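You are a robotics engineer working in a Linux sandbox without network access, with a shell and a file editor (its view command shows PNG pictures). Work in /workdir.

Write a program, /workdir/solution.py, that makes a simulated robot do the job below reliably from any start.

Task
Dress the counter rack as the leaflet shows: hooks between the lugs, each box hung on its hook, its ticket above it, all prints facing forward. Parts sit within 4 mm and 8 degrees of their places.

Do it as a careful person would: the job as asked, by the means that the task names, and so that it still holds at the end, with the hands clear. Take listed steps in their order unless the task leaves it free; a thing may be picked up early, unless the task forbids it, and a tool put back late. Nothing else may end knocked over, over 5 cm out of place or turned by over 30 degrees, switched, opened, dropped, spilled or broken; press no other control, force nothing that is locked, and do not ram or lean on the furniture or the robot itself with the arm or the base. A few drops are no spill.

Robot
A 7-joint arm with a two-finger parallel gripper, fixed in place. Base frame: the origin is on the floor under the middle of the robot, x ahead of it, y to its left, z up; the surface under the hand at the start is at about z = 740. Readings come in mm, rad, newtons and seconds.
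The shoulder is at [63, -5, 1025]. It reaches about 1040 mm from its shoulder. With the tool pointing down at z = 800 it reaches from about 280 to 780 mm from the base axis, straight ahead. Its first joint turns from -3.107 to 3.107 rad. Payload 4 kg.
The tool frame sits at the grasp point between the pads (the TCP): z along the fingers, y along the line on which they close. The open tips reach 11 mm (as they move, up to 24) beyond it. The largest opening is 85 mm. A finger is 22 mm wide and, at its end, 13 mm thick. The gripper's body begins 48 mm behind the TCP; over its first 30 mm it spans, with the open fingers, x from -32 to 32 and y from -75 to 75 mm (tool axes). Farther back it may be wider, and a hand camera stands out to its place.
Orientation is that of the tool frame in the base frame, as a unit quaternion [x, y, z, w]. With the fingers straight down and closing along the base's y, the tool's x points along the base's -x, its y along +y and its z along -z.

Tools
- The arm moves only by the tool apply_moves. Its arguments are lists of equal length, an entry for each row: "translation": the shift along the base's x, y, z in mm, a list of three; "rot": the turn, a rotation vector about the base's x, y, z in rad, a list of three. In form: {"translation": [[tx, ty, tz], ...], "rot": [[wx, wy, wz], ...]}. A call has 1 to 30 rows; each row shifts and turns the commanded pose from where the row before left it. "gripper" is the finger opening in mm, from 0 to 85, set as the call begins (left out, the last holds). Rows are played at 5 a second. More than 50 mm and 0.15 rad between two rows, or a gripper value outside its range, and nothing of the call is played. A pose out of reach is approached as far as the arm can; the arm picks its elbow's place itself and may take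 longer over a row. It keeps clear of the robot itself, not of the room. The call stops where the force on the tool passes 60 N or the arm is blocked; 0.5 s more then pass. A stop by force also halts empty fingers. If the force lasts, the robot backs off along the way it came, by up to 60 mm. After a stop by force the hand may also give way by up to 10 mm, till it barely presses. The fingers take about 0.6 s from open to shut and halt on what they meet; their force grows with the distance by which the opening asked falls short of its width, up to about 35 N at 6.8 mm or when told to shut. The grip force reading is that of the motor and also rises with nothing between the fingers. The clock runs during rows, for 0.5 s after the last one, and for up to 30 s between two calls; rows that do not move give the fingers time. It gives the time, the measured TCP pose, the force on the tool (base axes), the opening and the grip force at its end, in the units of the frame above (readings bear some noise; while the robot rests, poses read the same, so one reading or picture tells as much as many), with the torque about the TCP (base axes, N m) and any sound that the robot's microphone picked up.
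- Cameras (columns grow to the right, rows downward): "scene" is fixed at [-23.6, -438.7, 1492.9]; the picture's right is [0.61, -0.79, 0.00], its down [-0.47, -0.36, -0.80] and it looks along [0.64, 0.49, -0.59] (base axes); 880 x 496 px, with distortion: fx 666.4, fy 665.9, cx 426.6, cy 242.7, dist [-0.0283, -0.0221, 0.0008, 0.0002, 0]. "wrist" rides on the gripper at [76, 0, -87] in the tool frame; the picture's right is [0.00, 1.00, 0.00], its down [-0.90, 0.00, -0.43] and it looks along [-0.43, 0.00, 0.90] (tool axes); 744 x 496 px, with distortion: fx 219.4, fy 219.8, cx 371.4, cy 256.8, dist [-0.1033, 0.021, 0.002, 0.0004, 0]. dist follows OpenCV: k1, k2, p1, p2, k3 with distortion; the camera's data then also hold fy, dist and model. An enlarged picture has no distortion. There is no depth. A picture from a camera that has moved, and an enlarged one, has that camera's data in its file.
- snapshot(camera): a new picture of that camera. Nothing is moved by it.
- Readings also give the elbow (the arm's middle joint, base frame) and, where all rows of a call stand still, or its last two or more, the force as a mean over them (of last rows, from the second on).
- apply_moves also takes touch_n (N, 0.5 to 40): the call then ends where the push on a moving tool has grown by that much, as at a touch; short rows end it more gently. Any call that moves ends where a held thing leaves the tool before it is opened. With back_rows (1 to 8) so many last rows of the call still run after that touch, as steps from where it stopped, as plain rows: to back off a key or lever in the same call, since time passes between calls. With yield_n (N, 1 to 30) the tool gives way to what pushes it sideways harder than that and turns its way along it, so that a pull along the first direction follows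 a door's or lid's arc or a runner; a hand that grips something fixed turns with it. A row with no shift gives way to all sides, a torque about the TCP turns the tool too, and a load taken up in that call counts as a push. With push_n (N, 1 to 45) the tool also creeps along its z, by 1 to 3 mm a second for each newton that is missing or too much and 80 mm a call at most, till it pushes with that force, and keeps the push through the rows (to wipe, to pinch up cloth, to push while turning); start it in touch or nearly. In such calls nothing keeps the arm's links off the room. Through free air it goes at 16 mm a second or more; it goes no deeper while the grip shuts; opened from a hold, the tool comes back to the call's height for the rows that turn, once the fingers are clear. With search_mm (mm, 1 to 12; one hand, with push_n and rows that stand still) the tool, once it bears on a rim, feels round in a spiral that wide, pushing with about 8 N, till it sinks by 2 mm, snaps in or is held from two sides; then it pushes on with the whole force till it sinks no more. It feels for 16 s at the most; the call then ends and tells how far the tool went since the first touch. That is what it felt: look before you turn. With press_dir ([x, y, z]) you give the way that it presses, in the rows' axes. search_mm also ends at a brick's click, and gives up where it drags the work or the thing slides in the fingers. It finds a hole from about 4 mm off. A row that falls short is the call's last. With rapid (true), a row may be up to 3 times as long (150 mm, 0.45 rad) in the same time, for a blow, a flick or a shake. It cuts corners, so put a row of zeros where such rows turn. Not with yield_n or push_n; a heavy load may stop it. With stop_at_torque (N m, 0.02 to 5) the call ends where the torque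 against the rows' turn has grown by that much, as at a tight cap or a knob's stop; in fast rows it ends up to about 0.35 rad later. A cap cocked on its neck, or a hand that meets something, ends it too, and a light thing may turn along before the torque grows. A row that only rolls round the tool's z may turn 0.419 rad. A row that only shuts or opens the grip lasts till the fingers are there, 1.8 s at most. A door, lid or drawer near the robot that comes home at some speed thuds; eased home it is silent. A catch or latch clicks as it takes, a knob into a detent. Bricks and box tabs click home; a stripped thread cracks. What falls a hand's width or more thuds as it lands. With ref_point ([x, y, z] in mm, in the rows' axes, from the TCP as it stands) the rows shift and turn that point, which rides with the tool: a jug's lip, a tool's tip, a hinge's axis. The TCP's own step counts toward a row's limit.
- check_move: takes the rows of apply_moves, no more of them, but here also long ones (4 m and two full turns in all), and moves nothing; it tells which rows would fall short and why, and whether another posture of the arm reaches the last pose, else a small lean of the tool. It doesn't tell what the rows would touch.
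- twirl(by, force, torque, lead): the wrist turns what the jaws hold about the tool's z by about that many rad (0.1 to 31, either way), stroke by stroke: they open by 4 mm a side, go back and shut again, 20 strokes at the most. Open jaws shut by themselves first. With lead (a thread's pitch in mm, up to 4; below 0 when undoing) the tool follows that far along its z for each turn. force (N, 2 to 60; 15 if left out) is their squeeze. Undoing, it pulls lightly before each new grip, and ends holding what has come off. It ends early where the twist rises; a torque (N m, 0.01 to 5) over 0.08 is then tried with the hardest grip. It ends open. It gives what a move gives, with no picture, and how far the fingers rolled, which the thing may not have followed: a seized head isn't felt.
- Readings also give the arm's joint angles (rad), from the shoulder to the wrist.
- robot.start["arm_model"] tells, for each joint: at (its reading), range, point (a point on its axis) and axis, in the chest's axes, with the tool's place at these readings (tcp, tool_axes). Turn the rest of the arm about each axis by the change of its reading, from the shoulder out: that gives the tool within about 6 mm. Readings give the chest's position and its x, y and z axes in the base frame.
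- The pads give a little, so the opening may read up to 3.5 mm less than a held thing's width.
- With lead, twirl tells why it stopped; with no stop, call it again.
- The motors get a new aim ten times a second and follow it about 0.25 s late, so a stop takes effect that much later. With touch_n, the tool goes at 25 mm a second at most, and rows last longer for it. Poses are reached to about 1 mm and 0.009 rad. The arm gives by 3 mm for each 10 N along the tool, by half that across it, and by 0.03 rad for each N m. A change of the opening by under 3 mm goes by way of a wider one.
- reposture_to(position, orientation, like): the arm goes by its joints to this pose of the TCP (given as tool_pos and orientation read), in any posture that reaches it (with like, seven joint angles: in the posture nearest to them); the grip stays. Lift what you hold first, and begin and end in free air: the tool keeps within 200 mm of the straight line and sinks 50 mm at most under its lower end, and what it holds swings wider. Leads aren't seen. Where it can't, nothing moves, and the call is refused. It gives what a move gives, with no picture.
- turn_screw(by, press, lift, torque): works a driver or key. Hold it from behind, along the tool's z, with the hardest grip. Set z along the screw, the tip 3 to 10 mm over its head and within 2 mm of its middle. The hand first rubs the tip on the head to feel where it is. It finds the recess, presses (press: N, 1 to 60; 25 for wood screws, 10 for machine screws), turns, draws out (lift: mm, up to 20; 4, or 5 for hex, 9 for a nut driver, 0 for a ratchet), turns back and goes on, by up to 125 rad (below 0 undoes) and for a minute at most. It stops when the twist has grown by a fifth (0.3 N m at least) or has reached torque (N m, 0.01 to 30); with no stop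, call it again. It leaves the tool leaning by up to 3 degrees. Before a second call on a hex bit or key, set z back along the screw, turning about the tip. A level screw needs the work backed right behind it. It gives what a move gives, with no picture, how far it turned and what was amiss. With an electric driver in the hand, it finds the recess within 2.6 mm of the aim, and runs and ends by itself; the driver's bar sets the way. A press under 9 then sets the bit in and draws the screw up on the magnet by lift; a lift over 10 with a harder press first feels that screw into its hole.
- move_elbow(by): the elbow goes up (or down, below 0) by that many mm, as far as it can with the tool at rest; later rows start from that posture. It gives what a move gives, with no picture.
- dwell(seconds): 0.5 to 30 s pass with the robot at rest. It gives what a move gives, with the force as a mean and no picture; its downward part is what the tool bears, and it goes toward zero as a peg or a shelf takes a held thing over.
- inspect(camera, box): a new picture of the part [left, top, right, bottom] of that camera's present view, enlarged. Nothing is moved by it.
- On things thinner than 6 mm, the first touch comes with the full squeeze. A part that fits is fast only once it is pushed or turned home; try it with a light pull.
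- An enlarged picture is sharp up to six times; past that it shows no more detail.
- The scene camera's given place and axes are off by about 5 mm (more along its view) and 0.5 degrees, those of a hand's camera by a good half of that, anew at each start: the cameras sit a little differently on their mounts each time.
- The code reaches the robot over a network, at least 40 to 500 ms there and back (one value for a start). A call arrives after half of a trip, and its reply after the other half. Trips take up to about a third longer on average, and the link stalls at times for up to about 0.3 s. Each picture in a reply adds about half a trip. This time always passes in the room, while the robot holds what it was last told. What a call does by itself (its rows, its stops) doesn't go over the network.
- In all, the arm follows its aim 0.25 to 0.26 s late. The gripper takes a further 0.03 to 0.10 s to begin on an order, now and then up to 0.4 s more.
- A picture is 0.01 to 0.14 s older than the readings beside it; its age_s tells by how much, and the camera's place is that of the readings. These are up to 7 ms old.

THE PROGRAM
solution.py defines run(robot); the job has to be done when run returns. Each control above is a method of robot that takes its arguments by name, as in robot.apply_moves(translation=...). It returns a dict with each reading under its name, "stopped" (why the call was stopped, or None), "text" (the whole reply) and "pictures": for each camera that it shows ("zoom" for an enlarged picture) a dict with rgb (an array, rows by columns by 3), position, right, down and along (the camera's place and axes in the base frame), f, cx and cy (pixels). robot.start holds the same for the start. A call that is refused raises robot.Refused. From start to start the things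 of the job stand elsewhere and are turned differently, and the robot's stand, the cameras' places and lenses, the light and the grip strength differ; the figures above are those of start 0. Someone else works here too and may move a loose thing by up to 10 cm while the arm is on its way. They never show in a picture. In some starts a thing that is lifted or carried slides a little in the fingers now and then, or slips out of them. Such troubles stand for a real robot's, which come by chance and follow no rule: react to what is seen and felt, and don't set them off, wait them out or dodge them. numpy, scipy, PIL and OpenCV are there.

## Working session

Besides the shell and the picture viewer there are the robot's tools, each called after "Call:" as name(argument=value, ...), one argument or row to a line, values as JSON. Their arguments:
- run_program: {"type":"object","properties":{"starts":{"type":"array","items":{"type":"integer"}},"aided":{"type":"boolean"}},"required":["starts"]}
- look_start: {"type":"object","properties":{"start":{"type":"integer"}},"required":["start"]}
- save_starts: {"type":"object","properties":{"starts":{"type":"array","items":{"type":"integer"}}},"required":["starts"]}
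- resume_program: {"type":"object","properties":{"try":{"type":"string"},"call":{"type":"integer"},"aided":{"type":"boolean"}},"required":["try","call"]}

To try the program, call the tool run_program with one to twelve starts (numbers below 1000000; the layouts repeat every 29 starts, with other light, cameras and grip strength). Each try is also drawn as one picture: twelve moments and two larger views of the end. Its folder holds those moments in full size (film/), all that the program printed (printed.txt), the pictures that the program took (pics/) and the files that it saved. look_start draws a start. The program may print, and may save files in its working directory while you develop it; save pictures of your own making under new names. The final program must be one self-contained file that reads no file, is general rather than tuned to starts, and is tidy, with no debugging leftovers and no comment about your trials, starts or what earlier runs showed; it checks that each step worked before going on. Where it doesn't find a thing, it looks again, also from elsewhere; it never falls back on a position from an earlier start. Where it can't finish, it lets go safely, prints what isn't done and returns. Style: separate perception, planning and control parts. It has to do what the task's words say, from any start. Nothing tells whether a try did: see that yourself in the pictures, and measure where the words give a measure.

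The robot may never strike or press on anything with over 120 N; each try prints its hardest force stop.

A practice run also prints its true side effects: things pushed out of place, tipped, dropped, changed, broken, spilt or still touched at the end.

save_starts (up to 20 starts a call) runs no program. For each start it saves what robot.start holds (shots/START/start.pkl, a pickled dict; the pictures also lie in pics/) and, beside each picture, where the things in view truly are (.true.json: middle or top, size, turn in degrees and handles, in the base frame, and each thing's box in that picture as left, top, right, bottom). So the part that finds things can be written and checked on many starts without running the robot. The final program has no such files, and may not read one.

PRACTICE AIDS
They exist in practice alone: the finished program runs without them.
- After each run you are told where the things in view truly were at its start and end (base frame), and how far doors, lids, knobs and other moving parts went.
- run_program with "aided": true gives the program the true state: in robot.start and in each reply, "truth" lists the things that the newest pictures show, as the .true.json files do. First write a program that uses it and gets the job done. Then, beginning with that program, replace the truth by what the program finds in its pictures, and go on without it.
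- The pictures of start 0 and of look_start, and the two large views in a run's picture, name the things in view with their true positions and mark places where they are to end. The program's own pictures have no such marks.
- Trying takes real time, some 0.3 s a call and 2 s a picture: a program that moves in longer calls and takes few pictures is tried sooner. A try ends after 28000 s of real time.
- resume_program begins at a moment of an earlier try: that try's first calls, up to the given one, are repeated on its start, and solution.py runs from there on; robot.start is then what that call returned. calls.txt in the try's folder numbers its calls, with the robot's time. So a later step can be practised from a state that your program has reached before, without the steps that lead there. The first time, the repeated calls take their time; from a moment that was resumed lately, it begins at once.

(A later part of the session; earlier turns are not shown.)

```bash
cd /workdir; cat src/a_geom.py src/b_shapes.py
```

```text
"""Dress a counter rack: hooks between the lugs, a box on each hook and its ticket above it."""

import contextlib
import copy
import functools
import itertools
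from collections import namedtuple

import cv2
import numpy as np
from scipy.optimize import least_squares
from scipy.spatial.transform import Rotation

# ======================================================================================
# Geometry.  A pose is a 4 x 4 matrix; lengths are in mm, angles in rad.
# ======================================================================================

RIGHT, BACK, UP = np.eye(3)
LEFT, FRONT, DOWN = -np.eye(3)


def pose(position=(0, 0, 0), turn=(0, 0, 0)):
    """The pose with this position and this rotation (a matrix or a rotation vector)."""
    turn = np.asarray(turn, float)
    out = np.eye(4)
    out[:3, :3] = turn if turn.ndim == 2 else cv2.Rodrigues(turn)[0]
    out[:3, 3] = position
    return out


def nudge(six):
    """The pose, or the stack of poses, for rows of a shift and a rotation vector."""
    six = np.array(six, float)
    out = np.tile(np.eye(4), six.shape[:-1] + (1, 1))
    out[..., :3, :3], out[..., :3, 3] = Rotation.from_rotvec(six[..., 3:6]).as_matrix(), six[..., :3]
    return out


def inverse(p):
    return np.linalg.inv(p)


def apply(p, points):
    """Points moved by a pose, or by each of a stack of poses."""
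    points = np.asarray(points, float)
    if p.ndim == 2:
        return points @ p[:3, :3].T + p[:3, 3]
    return points @ np.swapaxes(p[..., :3, :3], -1, -2) + p[..., None, :3, 3]


def shifted(p, by):
    return pose(by) @ p


def turn_between(a, b):
    """The rotation vector, in base axes, that turns pose a into pose b."""
    return Rotation.from_matrix(b[:3, :3] @ a[:3, :3].T).as_rotvec()


def apart(a, b):
    """Distance and angle between two poses."""
    return np.linalg.norm(a[:3, 3] - b[:3, 3]), np.linalg.norm(turn_between(a, b))


def between(poses, step=15.0):
    """Poses along the straight lines through these poses, about one step apart."""
    out = [poses[0]]
    for a, b in zip(poses, poses[1:]):
        shift, turn = b[:3, 3] - a[:3, 3], turn_between(a, b)
        count = 1 + int(max(np.linalg.norm(shift), 200 * np.linalg.norm(turn)) / step)
        out += [pose(a[:3, 3] + s * shift, pose(turn=s * turn)[:3, :3] @ a[:3, :3])
                for s in np.arange(1, count + 1) / count]
    return np.array(out)


def bearing(vector):
    return np.arctan2(vector[1], vector[0])


def wrap(angle):
    return (angle + np.pi) % (2 * np.pi) - np.pi


def unit(v):
    return v / (np.linalg.norm(v, axis=-1, keepdims=True) + 1e-12)


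def ramp(x, zero, one):
    return np.clip((x - zero) / (one - zero), 0, 1)


def grid(*axes):
    return np.array(list(itertools.product(*axes)), float)


class Block:
    """A cuboid, given by two corners in a frame."""

    SIGNS = grid((-1, 1), (-1, 1), (-1, 1))

    def __init__(self, low, high, frame=None):
        low, high = np.minimum(low, high), np.maximum(low, high)
        self.frame = pose((low + high) / 2) if frame is None else frame @ pose((low + high) / 2)
        self.half = (high - low) / 2

    def moved(self, by, grow=0.0):
        return Block(-self.half - grow, self.half + grow, by @ self.frame)

    def corners(self):
        return apply(self.frame, self.SIGNS * self.half)

    def entry(self, eye, ways, grow=0.0):
        """At what multiple of each way, from the eye, the block is entered; infinite where it is missed."""
        eye, ways = (eye - self.frame[:3, 3]) @ self.frame[:3, :3], ways @ self.frame[:3, :3]
        ways = np.where(np.abs(ways) < 1e-9, 1e-9, ways)
        a, b = (-self.half - grow - eye) / ways, (self.half + grow - eye) / ways
        enter, leave = np.minimum(a, b).max(axis=-1), np.maximum(a, b).min(axis=-1)
        return np.where((enter < leave) & (enter > 0), enter, np.inf)

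    def hides(self, eye, points):
        return self.entry(eye, points - eye, grow=-0.15) < 1


def placed(blocks, place, grow=0.0):
    return [block.moved(place, grow) for block in blocks]


def corners_of(blocks):
    return np.vstack([block.corners() for block in blocks])


def clearance(blocks, poses, obstacles, far=60.0):
    """For each of the poses, how far the blocks, moved by it, stay from the obstacles (at most `far`).
    The distance is the widest gap along any separating axis: never too large, below zero in overlap."""
    out = np.full(len(poses), far)
    if not obstacles:
        return out
    frames = poses[:, None] @ np.array([b.frame for b in blocks])
    halves = np.array([b.half for b in blocks])
    backs, reaches = inverse(np.array([o.frame for o in obstacles])), np.array([o.half for o in obstacles])
    middles = apply(backs, frames[..., :3, 3].reshape(-1, 3)).reshape(len(obstacles), *frames.shape[:2], 3)
    rough = (np.abs(middles) - reaches[:, None, None]).max(axis=-1) - np.linalg.norm(halves, axis=1)
    o, p, b = np.nonzero(rough < far)
    turn, middle = backs[o, :3, :3] @ frames[p, b, :3, :3], middles[o, p, b]
    own, fixed = np.swapaxes(turn, 1, 2), np.broadcast_to(np.eye(3), turn.shape)
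    crossed = np.cross(own[:, :, None], fixed[:, None]).reshape(-1, 9, 3)
    axes = np.concatenate([fixed, own, unit(crossed)], axis=1)
    gaps = (np.abs(axes @ middle[..., None]) - np.abs(axes) @ reaches[o, :, None]
            - np.abs(axes @ turn) @ halves[b, :, None])[..., 0]
    np.minimum.at(out, p, np.where(np.abs(axes).sum(axis=2) > 0.5, gaps, -np.inf).max(axis=1, initial=-np.inf))
    return out


# ======================================================================================
# The things.  In each one's frame x points to the right, y to the back and z up.
# ======================================================================================

TABLE_Z = 740.0
ORDER = ("red", "green", "blue")            # the leaflet's order, from left to right
MOST_OFF, MOST_TURNED = {"hook": 4.0, "box": 3.2, "ticket": 3.2}, np.radians(8)
PAD_SINKS = 0.35
PAINTS = ORDER + ("yellow", "wood", "white", "dark", "corner")

# Rack: origin on the table, under the middle of the bar.
BASE_TOP, BAR_TOP, LUG_TOP, PITCH = 8.2, 185.5, 191.0, 90.0
LABEL = (-100.15, 100.15, -83.1, -52.8)
FREE_TABLE = (-440, 365, -290, 270)         # the part of the table around the rack: x from, to, y from, to
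# Hook: origin in the middle of the head's underside, where it rests on a bar.
HEAD_WIDTH, HEAD_DEPTH, HEAD_TOP, PLATE, HOOK_HANGS = 26.0, 14.8, 17.0, 34.0, 56.0
PRONG_Z, PRONG_BEND, PRONG_TIP = -27.0, -59.0, np.array([0.0, -68.0, -22.6])
HOOK_DIP = 0.048                            # a box tips its hook forward by this much
# Box: origin in the middle of its top face, under the tab.
BOX_SIZES = {"red": (54.0, 18.0, 88.0), "green": (50.0, 22.0, 80.0), "blue": (52.0, 22.0, 62.0)}
TAB_TOP, HOLE_MIDDLE, HANGS_BELOW, HANGS_AHEAD = 26.0, 11.5, 17.0, 36.5
TAB_LEVEL = BAR_TOP + PRONG_Z - HANGS_BELOW + TAB_TOP - 2       # the height of a hanging box's top edge
# Ticket: origin in the middle of the card's lower edge, above the tongue.
CARD_WIDTH, CARD_DEPTH, CARD_TOP, TONGUE_WIDTH, TONGUE, TICKET_STANDS = 54.0, 2.6, 36.0, 16.0, 14.0, 19.0

# A flat polygon on a thing.  It may have a paint (rectangles only) and its rim may show as edges.
Face = namedtuple("Face", "normal corners paint rimmed", defaults=(None, True))


def level(x0, x1, y0, y1, z, *look):
    return Face(UP, [(x0, y0, z), (x1, y0, z), (x1, y1, z), (x0, y1, z)], *look)


def upright(normal, x0, x1, y, z0, z1, *look):
    return Face(normal, [(x0, y, z0), (x1, y, z0), (x1, y, z1), (x0, y, z1)], *look)


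def faces_of(block, paint=None, **others):
    """A block's six faces, in one paint but for the sides that are named."""
    faces, names = [], ("left", "right", "front", "back", "bottom", "top")
    for name, (axis, sign) in zip(names, itertools.product(range(3), (-1, 1))):
        corners = block.corners()[Block.SIGNS[:, axis] == sign][[0, 1, 3, 2]]
        faces.append(Face(sign * block.frame[:3, axis], corners, others.get(name, paint)))
    return faces


class Shape:
    """What a thing looks like (points on its edges and on its paint) and what it fills (blocks)."""

    def __init__(self, faces, blocks, rods=(), spacing=1.5):
        self.blocks, self.middle = blocks, blocks[0].frame[:3, 3]
        lines, dabs = {}, []
        for face in faces:
            corners = np.array(face.corners, float)
            for a, b in zip(corners, np.roll(corners, -1, axis=0)) if face.rimmed else ():
                lines.setdefault((*sorted([tuple(a.round(2)), tuple(b.round(2))]), 0), []).append(face.normal)
            if face.paint:
                sides = corners[[1, 3]] - corners[0]
                lengths = np.linalg.norm(sides, axis=1)
                counts = np.clip(np.rint(lengths / (5 * spacing)), 1, 8).astype(int)
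                for point in corners[0] + grid(*[(np.arange(n) + 0.5) / n for n in counts]) @ sides:
                    dabs.append([*point, *face.normal, PAINTS.index(face.paint), lengths.prod() / counts.prod()])
        lines.update({(tuple(a), tuple(b), side * radius): [np.zeros(3)] for a, b, radius in rods for side in (-1, 1)})
        marks = []
        for (a, b, radius), normals in lines.items():
            way, length = unit(np.subtract(b, a)), np.linalg.norm(np.subtract(b, a))
            margin = min(1.0, length / 4)
            for along in np.linspace(margin, length - margin, int(np.clip(length / spacing, 2, 24))):
                marks.append([*(a + along * way), *way, *normals[0], *normals[-1], radius])
        self.marks, self.dabs = np.array(marks), np.array(dabs).reshape(-1, 8)

    def pinched(self, tool, width):
        """The shape as it shows between the pads of a tool at this pose: they sink in a little."""
        points = apply(inverse(tool), self.marks[:, :3])
        under = (np.abs(points[:, 0]) < 11) & (points[:, 2] < tip_reach(width))
        points[under, 1] = np.clip(points[under, 1], PAD_SINKS - width / 2, width / 2 - PAD_SINKS)
        shape = copy.copy(self)
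        shape.marks = np.hstack([apply(tool, points), self.marks[:, 3:]])
        return shape

    def _unhidden(self, eye, points):
        return ~np.any([block.hides(eye, points) for block in self.blocks], axis=0)

    def edges_seen(self, eye, stride=1):
        """Points on the edges that show from the eye (in the shape's frame), and the edges' directions."""
        points, ways, first, second, radius = np.split(self.marks[::stride], (3, 6, 9, 12), axis=1)
        toward = unit(eye - points)
        across = np.cross(ways, toward)
        facing = np.maximum((first * toward).sum(axis=1), (second * toward).sum(axis=1))
        seen = ((facing > 0.06) | (radius[:, 0] != 0)) & (np.linalg.norm(across, axis=1) > 0.25)
        points = points + radius * unit(across)
        seen &= self._unhidden(eye, points + np.abs(radius) * toward * 2)
        return points[seen], ways[seen]

    def paint_seen(self, eye):
        """Points on the paint that shows from the eye, their paints and the areas that they show."""
        points, normals, paints, areas = np.split(self.dabs, (3, 6, 7), axis=1)
        facing = (normals * unit(eye - points)).sum(axis=1)
        seen = (facing > 0.15) & self._unhidden(eye, points)
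        return points[seen], paints[seen, 0].astype(int), (areas[:, 0] * facing)[seen]


def rack_shape():
    base = Block((-154.5, -89.7, 0), (154.5, 44.7, BASE_TOP))
    bar = Block((-135, -3, BAR_TOP - 20), (135, 3, BAR_TOP))
    posts = [Block((x - 7.7, -7.7, BASE_TOP), (x + 7.7, 7.7, LUG_TOP - 0.3)) for x in (-143, 143)]
    lugs = [Block((x + 15 * s, -3, BAR_TOP), (x + 20 * s, 3, LUG_TOP)) for x in (-PITCH, 0, PITCH) for s in (-1, 1)]
    plate = [level(-154.5, 154.5, -89.7, 44.7, BASE_TOP), level(*LABEL, BASE_TOP, "yellow"),
             level(-100, 100, -48, -18, BASE_TOP, "dark", False)]
    plate += [level(106 * s, 150 * s, -85, -50, BASE_TOP, "dark", False) for s in (-1, 1)]
    frame = faces_of(bar)[2:] + [face for post in posts for face in faces_of(post)]
    frame += [level(x + 16 * s, x + 20 * s, -3, 3, LUG_TOP) for x in (-PITCH, 0, PITCH) for s in (-1, 1)]
    return Shape(plate + frame, [base, bar] + posts + lugs)


def hook_shape():
    w, d = HEAD_WIDTH / 2, HEAD_DEPTH / 2
    head = Block((-w, -d, 0), (w, d, HEAD_TOP))
    plates = [Block((-w, -d, -PLATE), (w, 4 - d, 0)), Block((-w, d - 4, -18), (w, d, 0))]
    faces = faces_of(head, "white", top=None, bottom=None) + [level(-9.55, 9.55, -2.2, 2.2, HEAD_TOP)]
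    faces += [level(-w, w, 3 * s, d * s, HEAD_TOP, "white", False) for s in (-1, 1)]
    faces += [face for plate in plates for face in faces_of(plate, "white")[:5]]
    bend = (0, PRONG_BEND, PRONG_Z)
    prong = Block((-1.4, PRONG_TIP[1] - 2, PRONG_Z - 1.4), (1.4, -d, PRONG_Z + 1.4))
    rods = [((0, -d - 2, PRONG_Z), bend, 2.0), (bend, PRONG_TIP, 2.0), (PRONG_TIP + LEFT, PRONG_TIP + RIGHT, 2.0)]
    return Shape(faces, [head] + plates + [prong], rods)


def box_shape(colour):
    width, depth, height = BOX_SIZES[colour]
    w, d, t = width / 2, depth / 2, 1.2
    body = Block((-w, -d, -height), (w, d, 0))
    rim = [(-18, 0), (18, 0), (18, 15), (14, TAB_TOP), (-14, TAB_TOP), (-18, 15)]
    hole = [(-7.5, 6), (7.5, 6), (7.5, 15), (0, 19.3), (-7.5, 15)]
    faces = faces_of(body, colour, front=None, back="white") + [level(-14, 14, -t, t, TAB_TOP)]
    faces.append(upright(FRONT, -w, w, -d, -0.4 * height, 0, colour, False))
    for normal in (FRONT, BACK):
        faces += [Face(normal, [(x, t * normal[1], z) for x, z in line]) for line in (rim, hole)]
        faces += [upright(normal, 9 * s, 17 * s, t * normal[1], 0, 20, "white", False) for s in (-1, 1)]
    tab = [Block((-18, -t, 0), (18, t, 6)), Block((-14, -t, 19.3), (14, t, TAB_TOP))]
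    tab += [Block((7.5 * s, -t, 6), (17 * s, t, 19)) for s in (-1, 1)]
    return Shape(faces, [body] + tab, spacing=2.0)


def ticket_shape(colour):
    w, d = CARD_WIDTH / 2, CARD_DEPTH / 2
    card = Block((-w, -d, 0), (w, d, CARD_TOP))
    tongue = Block((-TONGUE_WIDTH / 2, -d, -TONGUE), (TONGUE_WIDTH / 2, d, 0))
    faces = faces_of(card, colour, front=None) + faces_of(tongue, colour)[:5]
    faces += [upright(FRONT, -w, w, -d, 22, CARD_TOP, colour), upright(FRONT, -21, 21, -d, 3, 19, "yellow", False)]
    return Shape(faces, [card, tongue], spacing=1.5)


def holder_shape(*blocks):
    return Shape([face for block in blocks for face in faces_of(block, "wood")], list(blocks), spacing=4.0)


def resting(shape, down=DOWN, lift=0.0):
    """The shape's pose with this direction of it pointing down and its middle over the origin."""
    turn = Rotation.align_vectors([DOWN], [down])[0].as_matrix()
    middle = turn @ shape.middle
    return pose((-middle[0], -middle[1], lift - (corners_of(shape.blocks) @ turn[2]).min()), turn)


class Thing:
    """Something on the table.  Its paint gives it away; `laid_out` is its rest at the start, `fallen` are the
    rests in which it may lie, and `halfway` those in which it may be set down to be gripped anew."""

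    def __init__(self, kind, shape, paint, name=None, lift=0.0, fallen=(), halfway=()):
        self.kind, self.shape, self.paint, self.name = kind, shape, paint, name or kind
        self.laid_out = [resting(shape, lift=lift)]
        self.fallen, self.halfway = ([resting(shape, down) for down in downs] for downs in (fallen, halfway))
        self.place = self.last_seen = self.seat = None
        self.done, self.tries = False, 0

    def blocks(self):
        return [] if self.place is None else placed(self.shape.blocks, self.place)

    def middle(self):
        return apply(self.place, self.shape.middle)

    def lose(self):
        self.place, self.last_seen, self.done = None, self.last_seen if self.place is None else self.place, False


def a_hook(name):
    steady = (BACK, (1, -0.1, 0), (-1, -0.1, 0), (0, -0.1, -1))
    fallen = steady + (UP, (0, 0.82, -0.57), (0, -0.52, 0.85))
    return Thing("hook", HOOK, "corner", name, HOOK_HANGS - PLATE, fallen, steady)


def a_box(colour):
    steady = (BACK, FRONT, LEFT, RIGHT, DOWN)
    return Thing("box", box_shape(colour), colour, f"{colour} box", 0.0, steady, steady)


def a_ticket(colour):
    flat, leaning_back = (BACK, FRONT), ((0, 0.4, -1), (0, 0.4, 1))
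    return Thing("ticket", ticket_shape(colour), colour, f"{colour} ticket", TICKET_STANDS - TONGUE,
                 flat, flat + leaning_back)


def holders():
    rail = holder_shape(Block((-80, -50.3, 0), (80, 24.7, 10)), Block((-80, -3, 10), (80, 3, HOOK_HANGS)))
    slab = holder_shape(Block((-35, -55, 0), (35, 55, 18)))
    return [Thing("holder", rail, "wood", "hook holder"), Thing("holder", slab, "wood", "ticket holder")]


RACK, HOOK = rack_shape(), hook_shape()


def tip_reach(gap):
    """How far the finger tips reach beyond the TCP at this opening."""
    return 24.0 - 13.0 * (max(gap - 7, 0) / 78.0) ** 2.2


def finger_blocks(gap, link):
    """In the tool frame: the two finger tips, the two fingers, and their links, which are of this size."""
    g, tip = gap / 2, tip_reach(gap)
    parts = [(11, 0, 13, tip - 14, tip), (11, 0, 19, tip - 39, tip - 14), link]
    return [Block((-x, s * max(g + y0, 0), z0), (x, s * (g + y1), z1)) for x, y0, y1, z0, z1 in parts for s in (-1, 1)]


def hand_outline(gap):
    """The parts of the hand that stand in its camera's view."""
    return finger_blocks(gap + 0.6, (19.5, 1, 33, -75, tip_reach(gap) - 43)) + [Block((-26, -40, -90), (26, 40, -60))]


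@functools.lru_cache(maxsize=None)
def hand_blocks(gap):
    """The room that the hand takes: fingers and links, the body, the camera, and what lies behind."""
    wide = max(gap / 2 + 33, 64)
    return finger_blocks(gap, (19.5, -3, 33, -48, tip_reach(gap) - 39)) + [
        Block((-32, -wide, -90), (32, wide, -48)), Block((40, -23, -125), (100, 23, -76)),
        Block((-46, -46, -360), (46, 46, -90)), Block((40, -48, -185), (85, 48, -125)),
        Block((-60, -16, -145), (-38, 16, -90))]
```

```bash
cd /workdir; cat src/c_fit.py src/d_find.py
```

```text
# ======================================================================================
# Perception: pictures, and how well a shape at a place agrees with them
# ======================================================================================

DIRECTIONS = 8
HUES = {"red": (2, 9, 0.42), "green": (134, 30, 0.22), "blue": (220, 18, 0.36),     # hue, its leeway,
        "yellow": (50, 9, 0.5), "wood": (27, 9, 0.26)}                              # least saturation


def sample(image, pixels):
    """Bilinear look-up of an image at an array of pixels."""
    flat = pixels.reshape(-1, 2).astype(np.float32)
    rows = np.zeros((-(-len(flat) // 1024) * 1024, 2), np.float32)
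    rows[:len(flat)] = flat
    out = cv2.remap(image, rows.reshape(-1, 1024, 2), None, cv2.INTER_LINEAR, borderMode=cv2.BORDER_REPLICATE)
    return out.reshape(len(rows), -1)[:len(flat)].reshape(pixels.shape[:-1] + image.shape[2:])


def blur(image, sigma):
    return cv2.GaussianBlur(image, (0, 0), sigma)


def plain_grey(rgb):
    """The usual colour of a picture's dull, fairly bright parts: the table's, where that fills the view."""
    pixels = rgb[::4, ::4].reshape(-1, 3).astype(float)
    top = pixels.max(axis=1)
    dull = pixels[(np.ptp(pixels, axis=1) < 0.3 * top) & (top < 215)]
    return np.median(dull[dull.sum(axis=1) >= np.percentile(dull.sum(axis=1), 35)], axis=0)


class View:
    """A picture with its camera.  `given` is the camera's reported pose and `pose` the corrected one;
    `hand` lists the blocks of the robot's hand that stood in the view; `grey` is the table's colour."""

    def __init__(self, picture, correction=np.eye(4), grey=None):
        self.rgb = np.ascontiguousarray(picture["rgb"])
        axes = np.column_stack([picture["right"], picture["down"], picture["along"]])
        self.given = pose(picture["position"], Rotation.from_matrix(axes).as_matrix())
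        self.pose = self.given @ correction
        self.focal = np.array([picture["f"], picture.get("fy", picture["f"])], float)
        self.centre = np.array([picture["cx"], picture["cy"]], float)
        self.lens = np.array(picture.get("dist", np.zeros(5)), float)
        self.size = np.array(self.rgb.shape[1::-1])
        self.grey = plain_grey(self.rgb) if grey is None else grey
        self.tool, self.hand = None, []
        self._kept = {}

    @property
    def eye(self):
        return self.pose[:3, 3]

    def _keep(self, key, make):
        if key not in self._kept:
            self._kept[key] = make()
        return self._kept[key]

    def pixels(self, local):
        """Where points, given in the camera's frame, lie in the picture."""
        x, y = (np.clip(local[..., i] / np.maximum(local[..., 2], 1e-3), -2.6, 2.6) for i in (0, 1))
        if self.lens.any():
            k1, k2, p1, p2, k3 = self.lens
            rr = np.minimum(x * x + y * y, 6.0 if k2 > 0 else 1.5)
            gain = 1 + rr * (k1 + rr * (k2 + rr * k3))
            x, y = (x * gain + 2 * p1 * x * y + p2 * (rr + 2 * x * x),
                    y * gain + p1 * (rr + 2 * y * y) + 2 * p2 * x * y)
        return np.stack([x, y], axis=-1) * self.focal + self.centre

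    def project(self, points):
        return self.pixels(apply(inverse(self.pose), points))

    def scale(self, point):
        """Pixels to the mm at this point."""
        return self.focal[0] / max((point - self.eye) @ self.pose[:3, 2], 50.0)

    def sees(self, points, blockers=(), margin=4):
        pixels = self.project(points)
        seen = np.all((pixels > margin) & (pixels < self.size - 1 - margin), axis=-1)
        seen &= (points - self.eye) @ self.pose[:3, 2] > 20
        for block in [*self.hand, *blockers]:
            seen &= ~block.hides(self.eye, points)
        return seen

    def depths(self, blockers):
        """For every fourth pixel, the depth at which the hand or one of these blocks ends the view."""
        def rays():
            pixels = 4 * grid(range(self.size[1] // 4 + 1), range(self.size[0] // 4 + 1))[:, None, ::-1] + 1.5
            matrix = np.array([[self.focal[0], 0, self.centre[0]], [0, self.focal[1], self.centre[1]], [0, 0, 1]])
            flat = cv2.undistortPoints(np.ascontiguousarray(pixels), matrix, self.lens).reshape(-1, 2)
            return np.column_stack([flat, np.ones(len(flat))]).reshape(-1, self.size[0] // 4 + 1, 3)
        ways = self._keep("rays", rays)
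        depths = np.full(ways.shape[:2], np.inf, np.float32)
        for block in placed([*self.hand, *blockers], inverse(self.pose)):
            pixels = np.clip(self.pixels(block.corners()) / 4, -9, 999)
            (x0, y0), (x1, y1) = np.maximum(pixels.min(axis=0) - 3, 0), np.maximum(pixels.max(axis=0) + 4, 0)
            part = np.s_[int(y0):int(y1), int(x0):int(x1)]
            depths[part] = np.minimum(depths[part], block.entry(np.zeros(3), ways[part]))
        return depths

    def blurred(self, sigma):
        step = round(np.log(max(sigma, 0.7) / 0.7) / np.log(1.5))
        return self._keep(("blurred", step), lambda: blur(self.rgb.astype(np.float32), 0.7 * 1.5 ** step))

    def _paints(self):
        hue, saturation, value = cv2.split(cv2.cvtColor(self.blurred(0.7) / np.float32(self.grey), cv2.COLOR_RGB2HSV))
        maps = {name: ramp(np.abs((hue - middle + 180) % 360 - 180), leeway + 6, leeway)
                * ramp(saturation, least - 0.1, least + 0.1) * ramp(value, 0.15, 0.3)
                for name, (middle, leeway, least) in HUES.items()}
        maps["white"] = ramp(saturation, 0.3, 0.14) * ramp(value, 0.3, 0.7) * (0.6 + 0.4 * ramp(value, 1.05, 1.3))
        maps["dark"] = ramp(value, 0.8, 0.65) * ramp(saturation, 0.5, 0.3)
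        return [maps[name] for name in PAINTS[:-1]]

    def _edges(self, sigma):
        image = np.log(self.blurred(sigma) + 15)
        gx, gy = (cv2.Sobel(image, -1, dx, 1 - dx) * np.float32(np.hypot(sigma, 0.8) * 0.31) for dx in (1, 0))
        xx, xy, yy = ((a * b).mean(axis=2) for a, b in ((gx, gx), (gx, gy), (gy, gy)))
        for angle in (np.arange(DIRECTIONS) * 2 * np.pi / DIRECTIONS).astype(np.float32):
            across = np.sqrt(np.maximum(2 * (np.cos(angle) * (yy - xx) - 2 * np.sin(angle) * xy) - xx - yy, 0))
            yield ramp(across, 0.02, 1.02) / (ramp(across, 0.02, 1.02) + 0.06)

    def layers(self, radius):
        """Maps that are high within about this many pixels of an edge in each direction, and of each paint."""
        step = round(np.log2(max(radius, 1.0)) * 2)
        radius = 2 ** (step / 2)
        shrink = max(1.0, radius / 2)

        def small(image):
            return cv2.resize(image, None, fx=1 / shrink, fy=1 / shrink, interpolation=cv2.INTER_AREA)

        def make():
            disc = cv2.getStructuringElement(cv2.MORPH_ELLIPSE, (2 * int(0.6 * radius) + 1,) * 2)
            edges = np.array([blur(small(cv2.dilate(e, disc)), 0.6 * radius / shrink)
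                              for e in self._edges(max(0.7, radius / 6))])
            clutter = blur(edges.mean(axis=0), 2 * radius / shrink)
            paints = [blur(small(p), 0.7 * radius / shrink) for p in self._keep("paints", self._paints)]
            corners = np.minimum(edges, np.roll(edges, DIRECTIONS // 2, axis=0)).max(axis=0)
            paints.append(2.5 * corners * paints[PAINTS.index("white")])
            return np.concatenate([1.6 * (edges - 0.6 * clutter), 1.5 * np.array(paints) - 0.5]).astype(np.float16)
        return self._keep(("layers", step), make), shrink


class Sight:
    """A view made ready for scoring things near a point, to within a leeway in mm.  Blockers hide what lies
    behind them; the parts of the picture that show `taken` blocks count for nothing else."""

    def __init__(self, view, point, leeway, blockers=(), taken=()):
        self.view, self.back, self.stride = view, inverse(view.pose), int(1 + leeway)
        self.layers, self.shrink = view.layers(leeway * view.scale(point))
        self.depths = view.depths(blockers)
        if taken:
            self.depths[np.isfinite(view.depths(taken))] = 0

    def look_up(self, local, layers):
        """The layers' values at points in the camera's frame; which are in the picture, and which in sight."""
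        pixels = self.view.pixels(local) + 0.5
        inside = np.all((pixels > 2) & (pixels < self.view.size - 2 - self.shrink), axis=-1) & (local[..., 2] > 20)
        pixels[~inside] = 0
        (x, y), (column, row) = (np.moveaxis((pixels / k).astype(int), -1, 0) for k in (self.shrink, 4))
        return self.layers[layers, y, x], inside, inside & (local[..., 2] < self.depths[row, column] + 4)

    def tally(self, shape, places):
        """Sums of agreement, of weight seen and of weight hidden, for places turned much like the first."""
        locally = self.back @ places
        eye = inverse(locally[0])[:3, 3]
        marks, ways = shape.edges_seen(eye, self.stride)
        dabs, paints, areas = shape.paint_seen(eye)
        along = self.view.pixels(apply(locally[0], marks + ways)) - self.view.pixels(apply(locally[0], marks))
        directions = np.rint(bearing(along.T) / np.pi * DIRECTIONS).astype(int) % DIRECTIONS
        weights = np.r_[np.full(len(marks), 0.6 / max(len(marks), 1)), 0.4 * areas / max(areas.sum(), 1)]
        values, inside, seen = self.look_up(apply(locally, np.vstack([marks, dabs])),
                                            np.r_[directions, DIRECTIONS + paints])
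        return (values.astype(np.float32) * seen) @ weights, seen @ weights, (inside & ~seen) @ weights


def scores(shape, sights, places, doubt=0.0):
    """How well the shape, at each of these places, agrees with the sights: about 0.2 by chance, 1 at best.
    With doubt, that share of what is hidden counts against the place."""
    total, seen, hidden = np.sum([sight.tally(shape, places) for sight in sights], axis=0)
    return total / (seen + doubt * hidden + 0.12)


class Guess:
    """A place that is in doubt by sigma, along and about the axes of a frame."""

    def __init__(self, place, frame, sigma):
        self.place, self.frame, self.sigma = place, frame, np.array(sigma, float)
        self._in_frame = inverse(frame) @ place

    def at(self, x):
        return self.frame @ nudge(x) @ self._in_frame


def climb(shape, sights, guess, x=np.zeros(6), spread=1.0, rounds=5, count=250, doubt=0.0):
    """Search near the guess, from its offset x on, for the offset that scores best.  Gives it and its score."""
    dice = np.random.default_rng(0)
    for shrink in spread * 0.6 ** np.arange(rounds):
        trials = x + np.vstack([np.zeros(6), dice.normal(size=(count, 6))]) * guess.sigma * shrink
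        score = scores(shape, sights, guess.at(trials), doubt)
        best = np.argmax(score - 0.004 * ((trials / guess.sigma) ** 2).sum(axis=1))
        x = trials[best]
    return x, score[best]


def edge_rows(view, shape, model, x, sigma, reach, blockers):
    """For the shape's visible edge points: the contrast peaks across each (their offsets in steps and
    their worth), and the steps by which one sigma of each unknown moves the point."""
    locally = model(x, view)
    points, ways = shape.edges_seen(inverse(locally)[:3, 3])
    seen = view.sees(apply(view.pose @ locally, points), blockers)
    if not seen.any():
        return None
    points, ways = points[seen], ways[seen]
    pixels = view.pixels(apply(locally, points))
    along = unit(view.pixels(apply(locally, points + 0.5 * ways)) - pixels)
    normal = along[:, ::-1] * (1, -1)
    step = max(0.5, reach * view.focal[0] / np.median(apply(locally, points)[:, 2]) / 16)
    slope = np.column_stack([((view.pixels(apply(model(x + probe, view), points)) - pixels) * normal).sum(axis=1)
                             for probe in np.diag(sigma * 0.01)]) * 100 / step
    line = pixels[:, None] + np.arange(-18, 19)[None, :, None] * step * normal[:, None]
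    side = along[:, None] * max(1.5, step)
    colour = sum(sample(view.blurred(0.8 * step), line + k * side) for k in (-1, 0, 1)) / 3
    contrast = (np.linalg.norm(colour[:, 2:] - colour[:, :-2], axis=2)
                / np.sqrt(colour[:, 1:-1].mean(axis=2) / 100 + 0.25) / min(1.0, step))
    middle, left, right = contrast[:, 1:-1], contrast[:, :-2], contrast[:, 2:]
    peak = (middle >= left) & (middle > right)
    offsets = np.arange(-16, 17) + peak * 0.5 * (right - left) / np.maximum(2 * middle - left - right, 1e-6)
    return offsets, peak * middle / (middle + 25), slope


def fit_edges(views, shape, model, sigma, x, reaches=(2.0, 1.2), blockers=()):
    """Refine the unknowns x, each expected within its sigma of 0, so that the shape's edges lie on those
    in the views.  model(x, view) gives the shape's pose in the camera's frame; reaches are the half widths,
    in mm, of the strips searched beside the edges.  Gives x and the share of edge points that were found."""
    sigma, support = np.asarray(sigma, float), 0.0
    for reach in reaches:
        rows = [r for r in (edge_rows(v, shape, model, x, sigma, reach, blockers) for v in views) if r]
        if sum(len(r[0]) for r in rows) < 12:
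            return x, 0.0
        offsets, worths, slope = map(np.vstack, zip(*rows))
        step, index = np.zeros(len(x)), np.arange(len(slope))
        for width in (5, 4, 3, 2.5, 2, 2, 2):
            near = worths * np.exp(-0.5 * np.minimum(((offsets - (slope @ step)[:, None]) / width) ** 2, 60))
            best = near.argmax(axis=1)
            weight = near[index, best] * min(1.0, 60 / len(slope)) / width
            step = np.linalg.solve(slope.T @ (slope * weight[:, None]) + np.eye(len(x)),
                                   slope.T @ (weight * offsets[index, best]) - x / sigma)
        x, support = x + step * sigma, np.mean(near[index, best] > 0.15)
    return x, support


class Fit(namedtuple("Fit", "place score support")):
    """A place with its score and the share of the shape's edges that were found there."""

    @property
    def worth(self):
        return self.score + self.support

    @property
    def sure(self):
        return self.worth > 1.15


def refine(shape, views, guess, blockers=(), leeways=(2.5, 1.0)):
    """The shape's place near a guess, to a fraction of a mm.  Coarse searches, fine ones and the guess itself
    each give a start; the one whose edges then fit best is taken."""
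    starts, sights, fits = [np.zeros(6)], [], []
    for stage, leeway in enumerate(leeways):
        sights = [Sight(view, guess.frame[:3, 3], leeway, blockers) for view in views]
        starts = [climb(shape, sights, guess, x, spread=0.4 ** stage, count=400)[0] for x in starts] + [np.zeros(6)]
    for x in starts:
        x, support = fit_edges(views, shape, lambda x, view: inverse(view.pose) @ guess.at(x), guess.sigma, x,
                               blockers=blockers)
        fit = Fit(guess.at(x), scores(shape, sights, guess.at(x)[None])[0], support)
        fits.append((fit.worth - 0.01 * ((x / guess.sigma) ** 2).sum(), fit))
    keep_fit(shape, views, guess, blockers, leeways)  # DEV
    return max(fits, key=lambda item: item[0])[1]


# ======================================================================================
# Perception: finding things on the table, and the hand camera's true place
# ======================================================================================

def about(place, shape, slide, sink, lean, turn):
    """A guess that may be off sideways, in height, in lean and about the vertical."""
    return Guess(place, pose(apply(place, shape.middle)), (slide, slide, sink, lean, lean, turn))


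def pad_frame(tool, width):
    """The frame between the pads in which a held thing may slide: x from pad to pad, z as near upright as can be."""
    across = tool[:3, 1]
    back = unit(np.cross(UP, across))
    return pose(apply(tool, (0, 0, tip_reach(width) - 8)), np.column_stack([across, back, np.cross(across, back)]))


def between_pads(hand, shape):
    """A thing's pose in the tool frame once the pads have squared it and brought it to their middle."""
    axis = hand[:3, np.abs(hand[1, :2]).argmax()]
    middle = apply(hand, shape.middle)
    square = pose(middle * (1, 0, 1), np.cross(axis, np.sign(axis[1]) * BACK))
    return square @ pose(-middle) @ hand


def showing(views, point, margin=10):
    return [view for view in views if view.sees(np.array([point]), margin=margin)[0]]


def hinted_patches(sights, paint, points, height, step):
    """Patches of a grid of points near which, at this height above them, some sight shows the paint."""
    hinted = np.zeros(points.shape[:2], np.uint8)
    for sight in sights:
        values, _, seen = sight.look_up(apply(sight.back, points + height * UP), DIRECTIONS + PAINTS.index(paint))
        hinted |= seen & (values > 0.0)
    disc = cv2.getStructuringElement(cv2.MORPH_ELLIPSE, (3 if paint == "corner" else 11,) * 2)
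    points = points[cv2.dilate(hinted, disc) > 0]
    cells = (points[:, :2] // (24 * step)) @ (1000, 1)
    return [points[cells == cell] for cell in np.unique(cells)]


def ground(frame, area, step, blocks):
    """A grid of points in an area (x from, to, y from, to) of a level frame, or on top of the low blocks there."""
    xs, ys = np.arange(area[0], area[1] + 1, step), np.arange(area[2], area[3] + 1, step)
    points = apply(frame, grid(xs, ys, [0]))
    for block in blocks:
        top = block.corners()[:, 2].max()
        if 0 < top - frame[2, 3] < 20:
            over = np.all(np.abs(apply(inverse(block.frame), points)[:, :2]) < block.half[:2], axis=1)
            points[over, 2] = top
    return points.reshape(len(xs), len(ys), 3)


def distinct(fits, shape, count):
    """The best few of these fits, without those that are much like a better one."""
    kept, corners = [], corners_of(shape.blocks)
    for fit in sorted(fits, key=lambda fit: -fit.score):
        if all(np.abs(apply(fit.place, corners) - apply(other.place, corners)).max() > 12 for other in kept):
            kept.append(fit)
        if len(kept) == count:
            break
    return kept


def search(thing, rests, views, points, others=(), taken=(), step=5.0):
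    """The likeliest places, best first, of a thing in one of these rests over a grid of points.
    `others` are the blocks of all known things, and `taken` those of the ones that bear nothing."""
    shape, loose, fits = thing.shape, rests is thing.fallen, []
    floor = points[..., 2].min()
    centres = [view.eye + view.pose[:3, 2] * (view.eye[2] - floor) / max(-view.pose[2, 2], 0.5) for view in views]
    sights = [Sight(view, centre, step, others, taken) for view, centre in zip(views, centres)]
    turns = np.linspace(0, 2 * np.pi, 24 if np.ptp(corners_of(shape.blocks)) < 150 else 48, endpoint=False)
    for rest in rests:
        height = apply(rest, shape.middle)[2]
        for patch in hinted_patches(sights, thing.paint, points, height, step):
            near = [sight for sight in sights if sight.view.sees(patch[::7] + height * UP).any()]
            places = nudge(np.hstack([patch, 0 * patch]))
            for turn in turns if near else ():
                turned = places @ pose(turn=turn * UP) @ rest
                score = scores(shape, near, turned, doubt=0.3)
                fits += [Fit(turned[i], score[i], 0) for i in np.argsort(-score)[:3]]
    for count, leeway in ((40 if loose else 12, 0.6 * step), (10 if loose else 4, 0.3 * step)):
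        sights, rough, fits = [Sight(v, c, leeway, others, taken) for v, c in zip(views, centres)], fits, []
        for fit in distinct(rough, shape, count):
            sink, lean = (2 * leeway, 0.06 * leeway) if loose else (0.3, 0.015)
            guess = about(fit.place, shape, leeway, sink, lean, 0.04 * leeway)
            near = [sight for sight in sights if showing([sight.view], guess.frame[:3, 3], -30)]
            if near:
                x, score = climb(shape, near, guess, count=200, doubt=0.3)
                sunk = floor - apply(guess.at(x), shape.blocks[0].corners())[:, 2].min()
                if sunk < 5 and clearance(shape.blocks[:1], guess.at(x)[None], others)[0] > -4:
                    fits.append(Fit(guess.at(x), score, 0))
    return distinct(fits, shape, 4)


def print_ahead(box, place, views, blockers=()):
    """Above 0 if a box at this place has its print on the right side, below 0 if not, by 1 for each view that
    shows it plainly.  The printed side has the box's colour in its upper half, and the other side is white."""
    (w, d, h), votes = box.shape.blocks[0].half, []
    for view, side in itertools.product(views, (-1, 1)):
        points = apply(place, grid(np.linspace(-0.8, 0.8, 12) * w, [side * d], np.linspace(-1.0, -0.3, 10) * h))
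        middle = points.mean(axis=0)
        facing = side * place[:3, 1] @ unit(view.eye - middle)
        plain = ramp(facing, 0.1, 0.22) * ramp(facing * h * view.scale(middle), 4, 10)
        points = points[view.sees(points, blockers)]
        if plain > 0 and len(points) > 50:
            colours = sample(view.blurred(0.7), view.project(points)) / view.grey
            tints = 1.5 * (colours[:, ORDER.index(box.paint)] - colours.mean(axis=1)) / (colours.max(axis=1) + 0.01)
            votes.append(-side * plain * np.clip((tints.mean() / HUES[box.paint][2] - 0.3) / 0.15, -1, 1))
            log("   tint", box.name, view.n, side, round(facing, 2), round(plain, 2), round(tints.mean() / HUES[box.paint][2], 2))  # DEV
    return sum(votes)


def levelled(place, shape, blocks):
    """The place set flat on the table, or on the low block under it, if it is nearly so."""
    middle, axis = apply(place, shape.middle), place[:3, np.abs(place[2, :3]).argmax()]
    turn = np.cross(axis, np.sign(axis[2]) * UP)
    flat = pose(middle, turn) @ pose(-middle) @ place
    floor = ground(pose([*middle[:2], TABLE_Z]), (0, 0, 0, 0), 1.0, blocks)[0, 0, 2]
    sunk = floor - apply(flat, corners_of(shape.blocks))[:, 2].min()
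    return shifted(flat, sunk * UP) if abs(sunk) < 2.0 and np.linalg.norm(turn) < 0.07 else place


def calibrate(views, rack, blockers):
    """The rack's place and the correction to the hand camera's pose that agree with views of the rack
    from several sides, and the share of the rack's edges that is then found."""
    def model(x, view):
        return inverse(view.given @ nudge(x)) @ rack @ nudge([*x[6:9], 0, 0, x[9]])

    sigma = np.array([3, 3, 3, 0.006, 0.006, 0.006, 20, 20, 0.3, 0.06])
    corners, seen = corners_of(RACK.blocks), []
    for view in views:
        fit = refine(RACK, [view], about(rack, RACK, 12, 3, 0.006, 0.03), blockers, leeways=(10, 4, 1.5))
        seen.append(view.project(apply(fit.place, corners)))

    def misses(x):
        pixels = [view.pixels(apply(model(x, view), corners)) for view in views]
        return np.r_[0.3 * np.subtract(pixels, seen).ravel(), x / sigma]

    x = least_squares(misses, np.zeros(10), x_scale=sigma, loss="soft_l1").x
    x, support = fit_edges(views, RACK, model, sigma, x, (2.0, 1.5, 1.2), blockers)
    return rack @ nudge([*x[6:9], 0, 0, x[9]]), nudge(x), support
```

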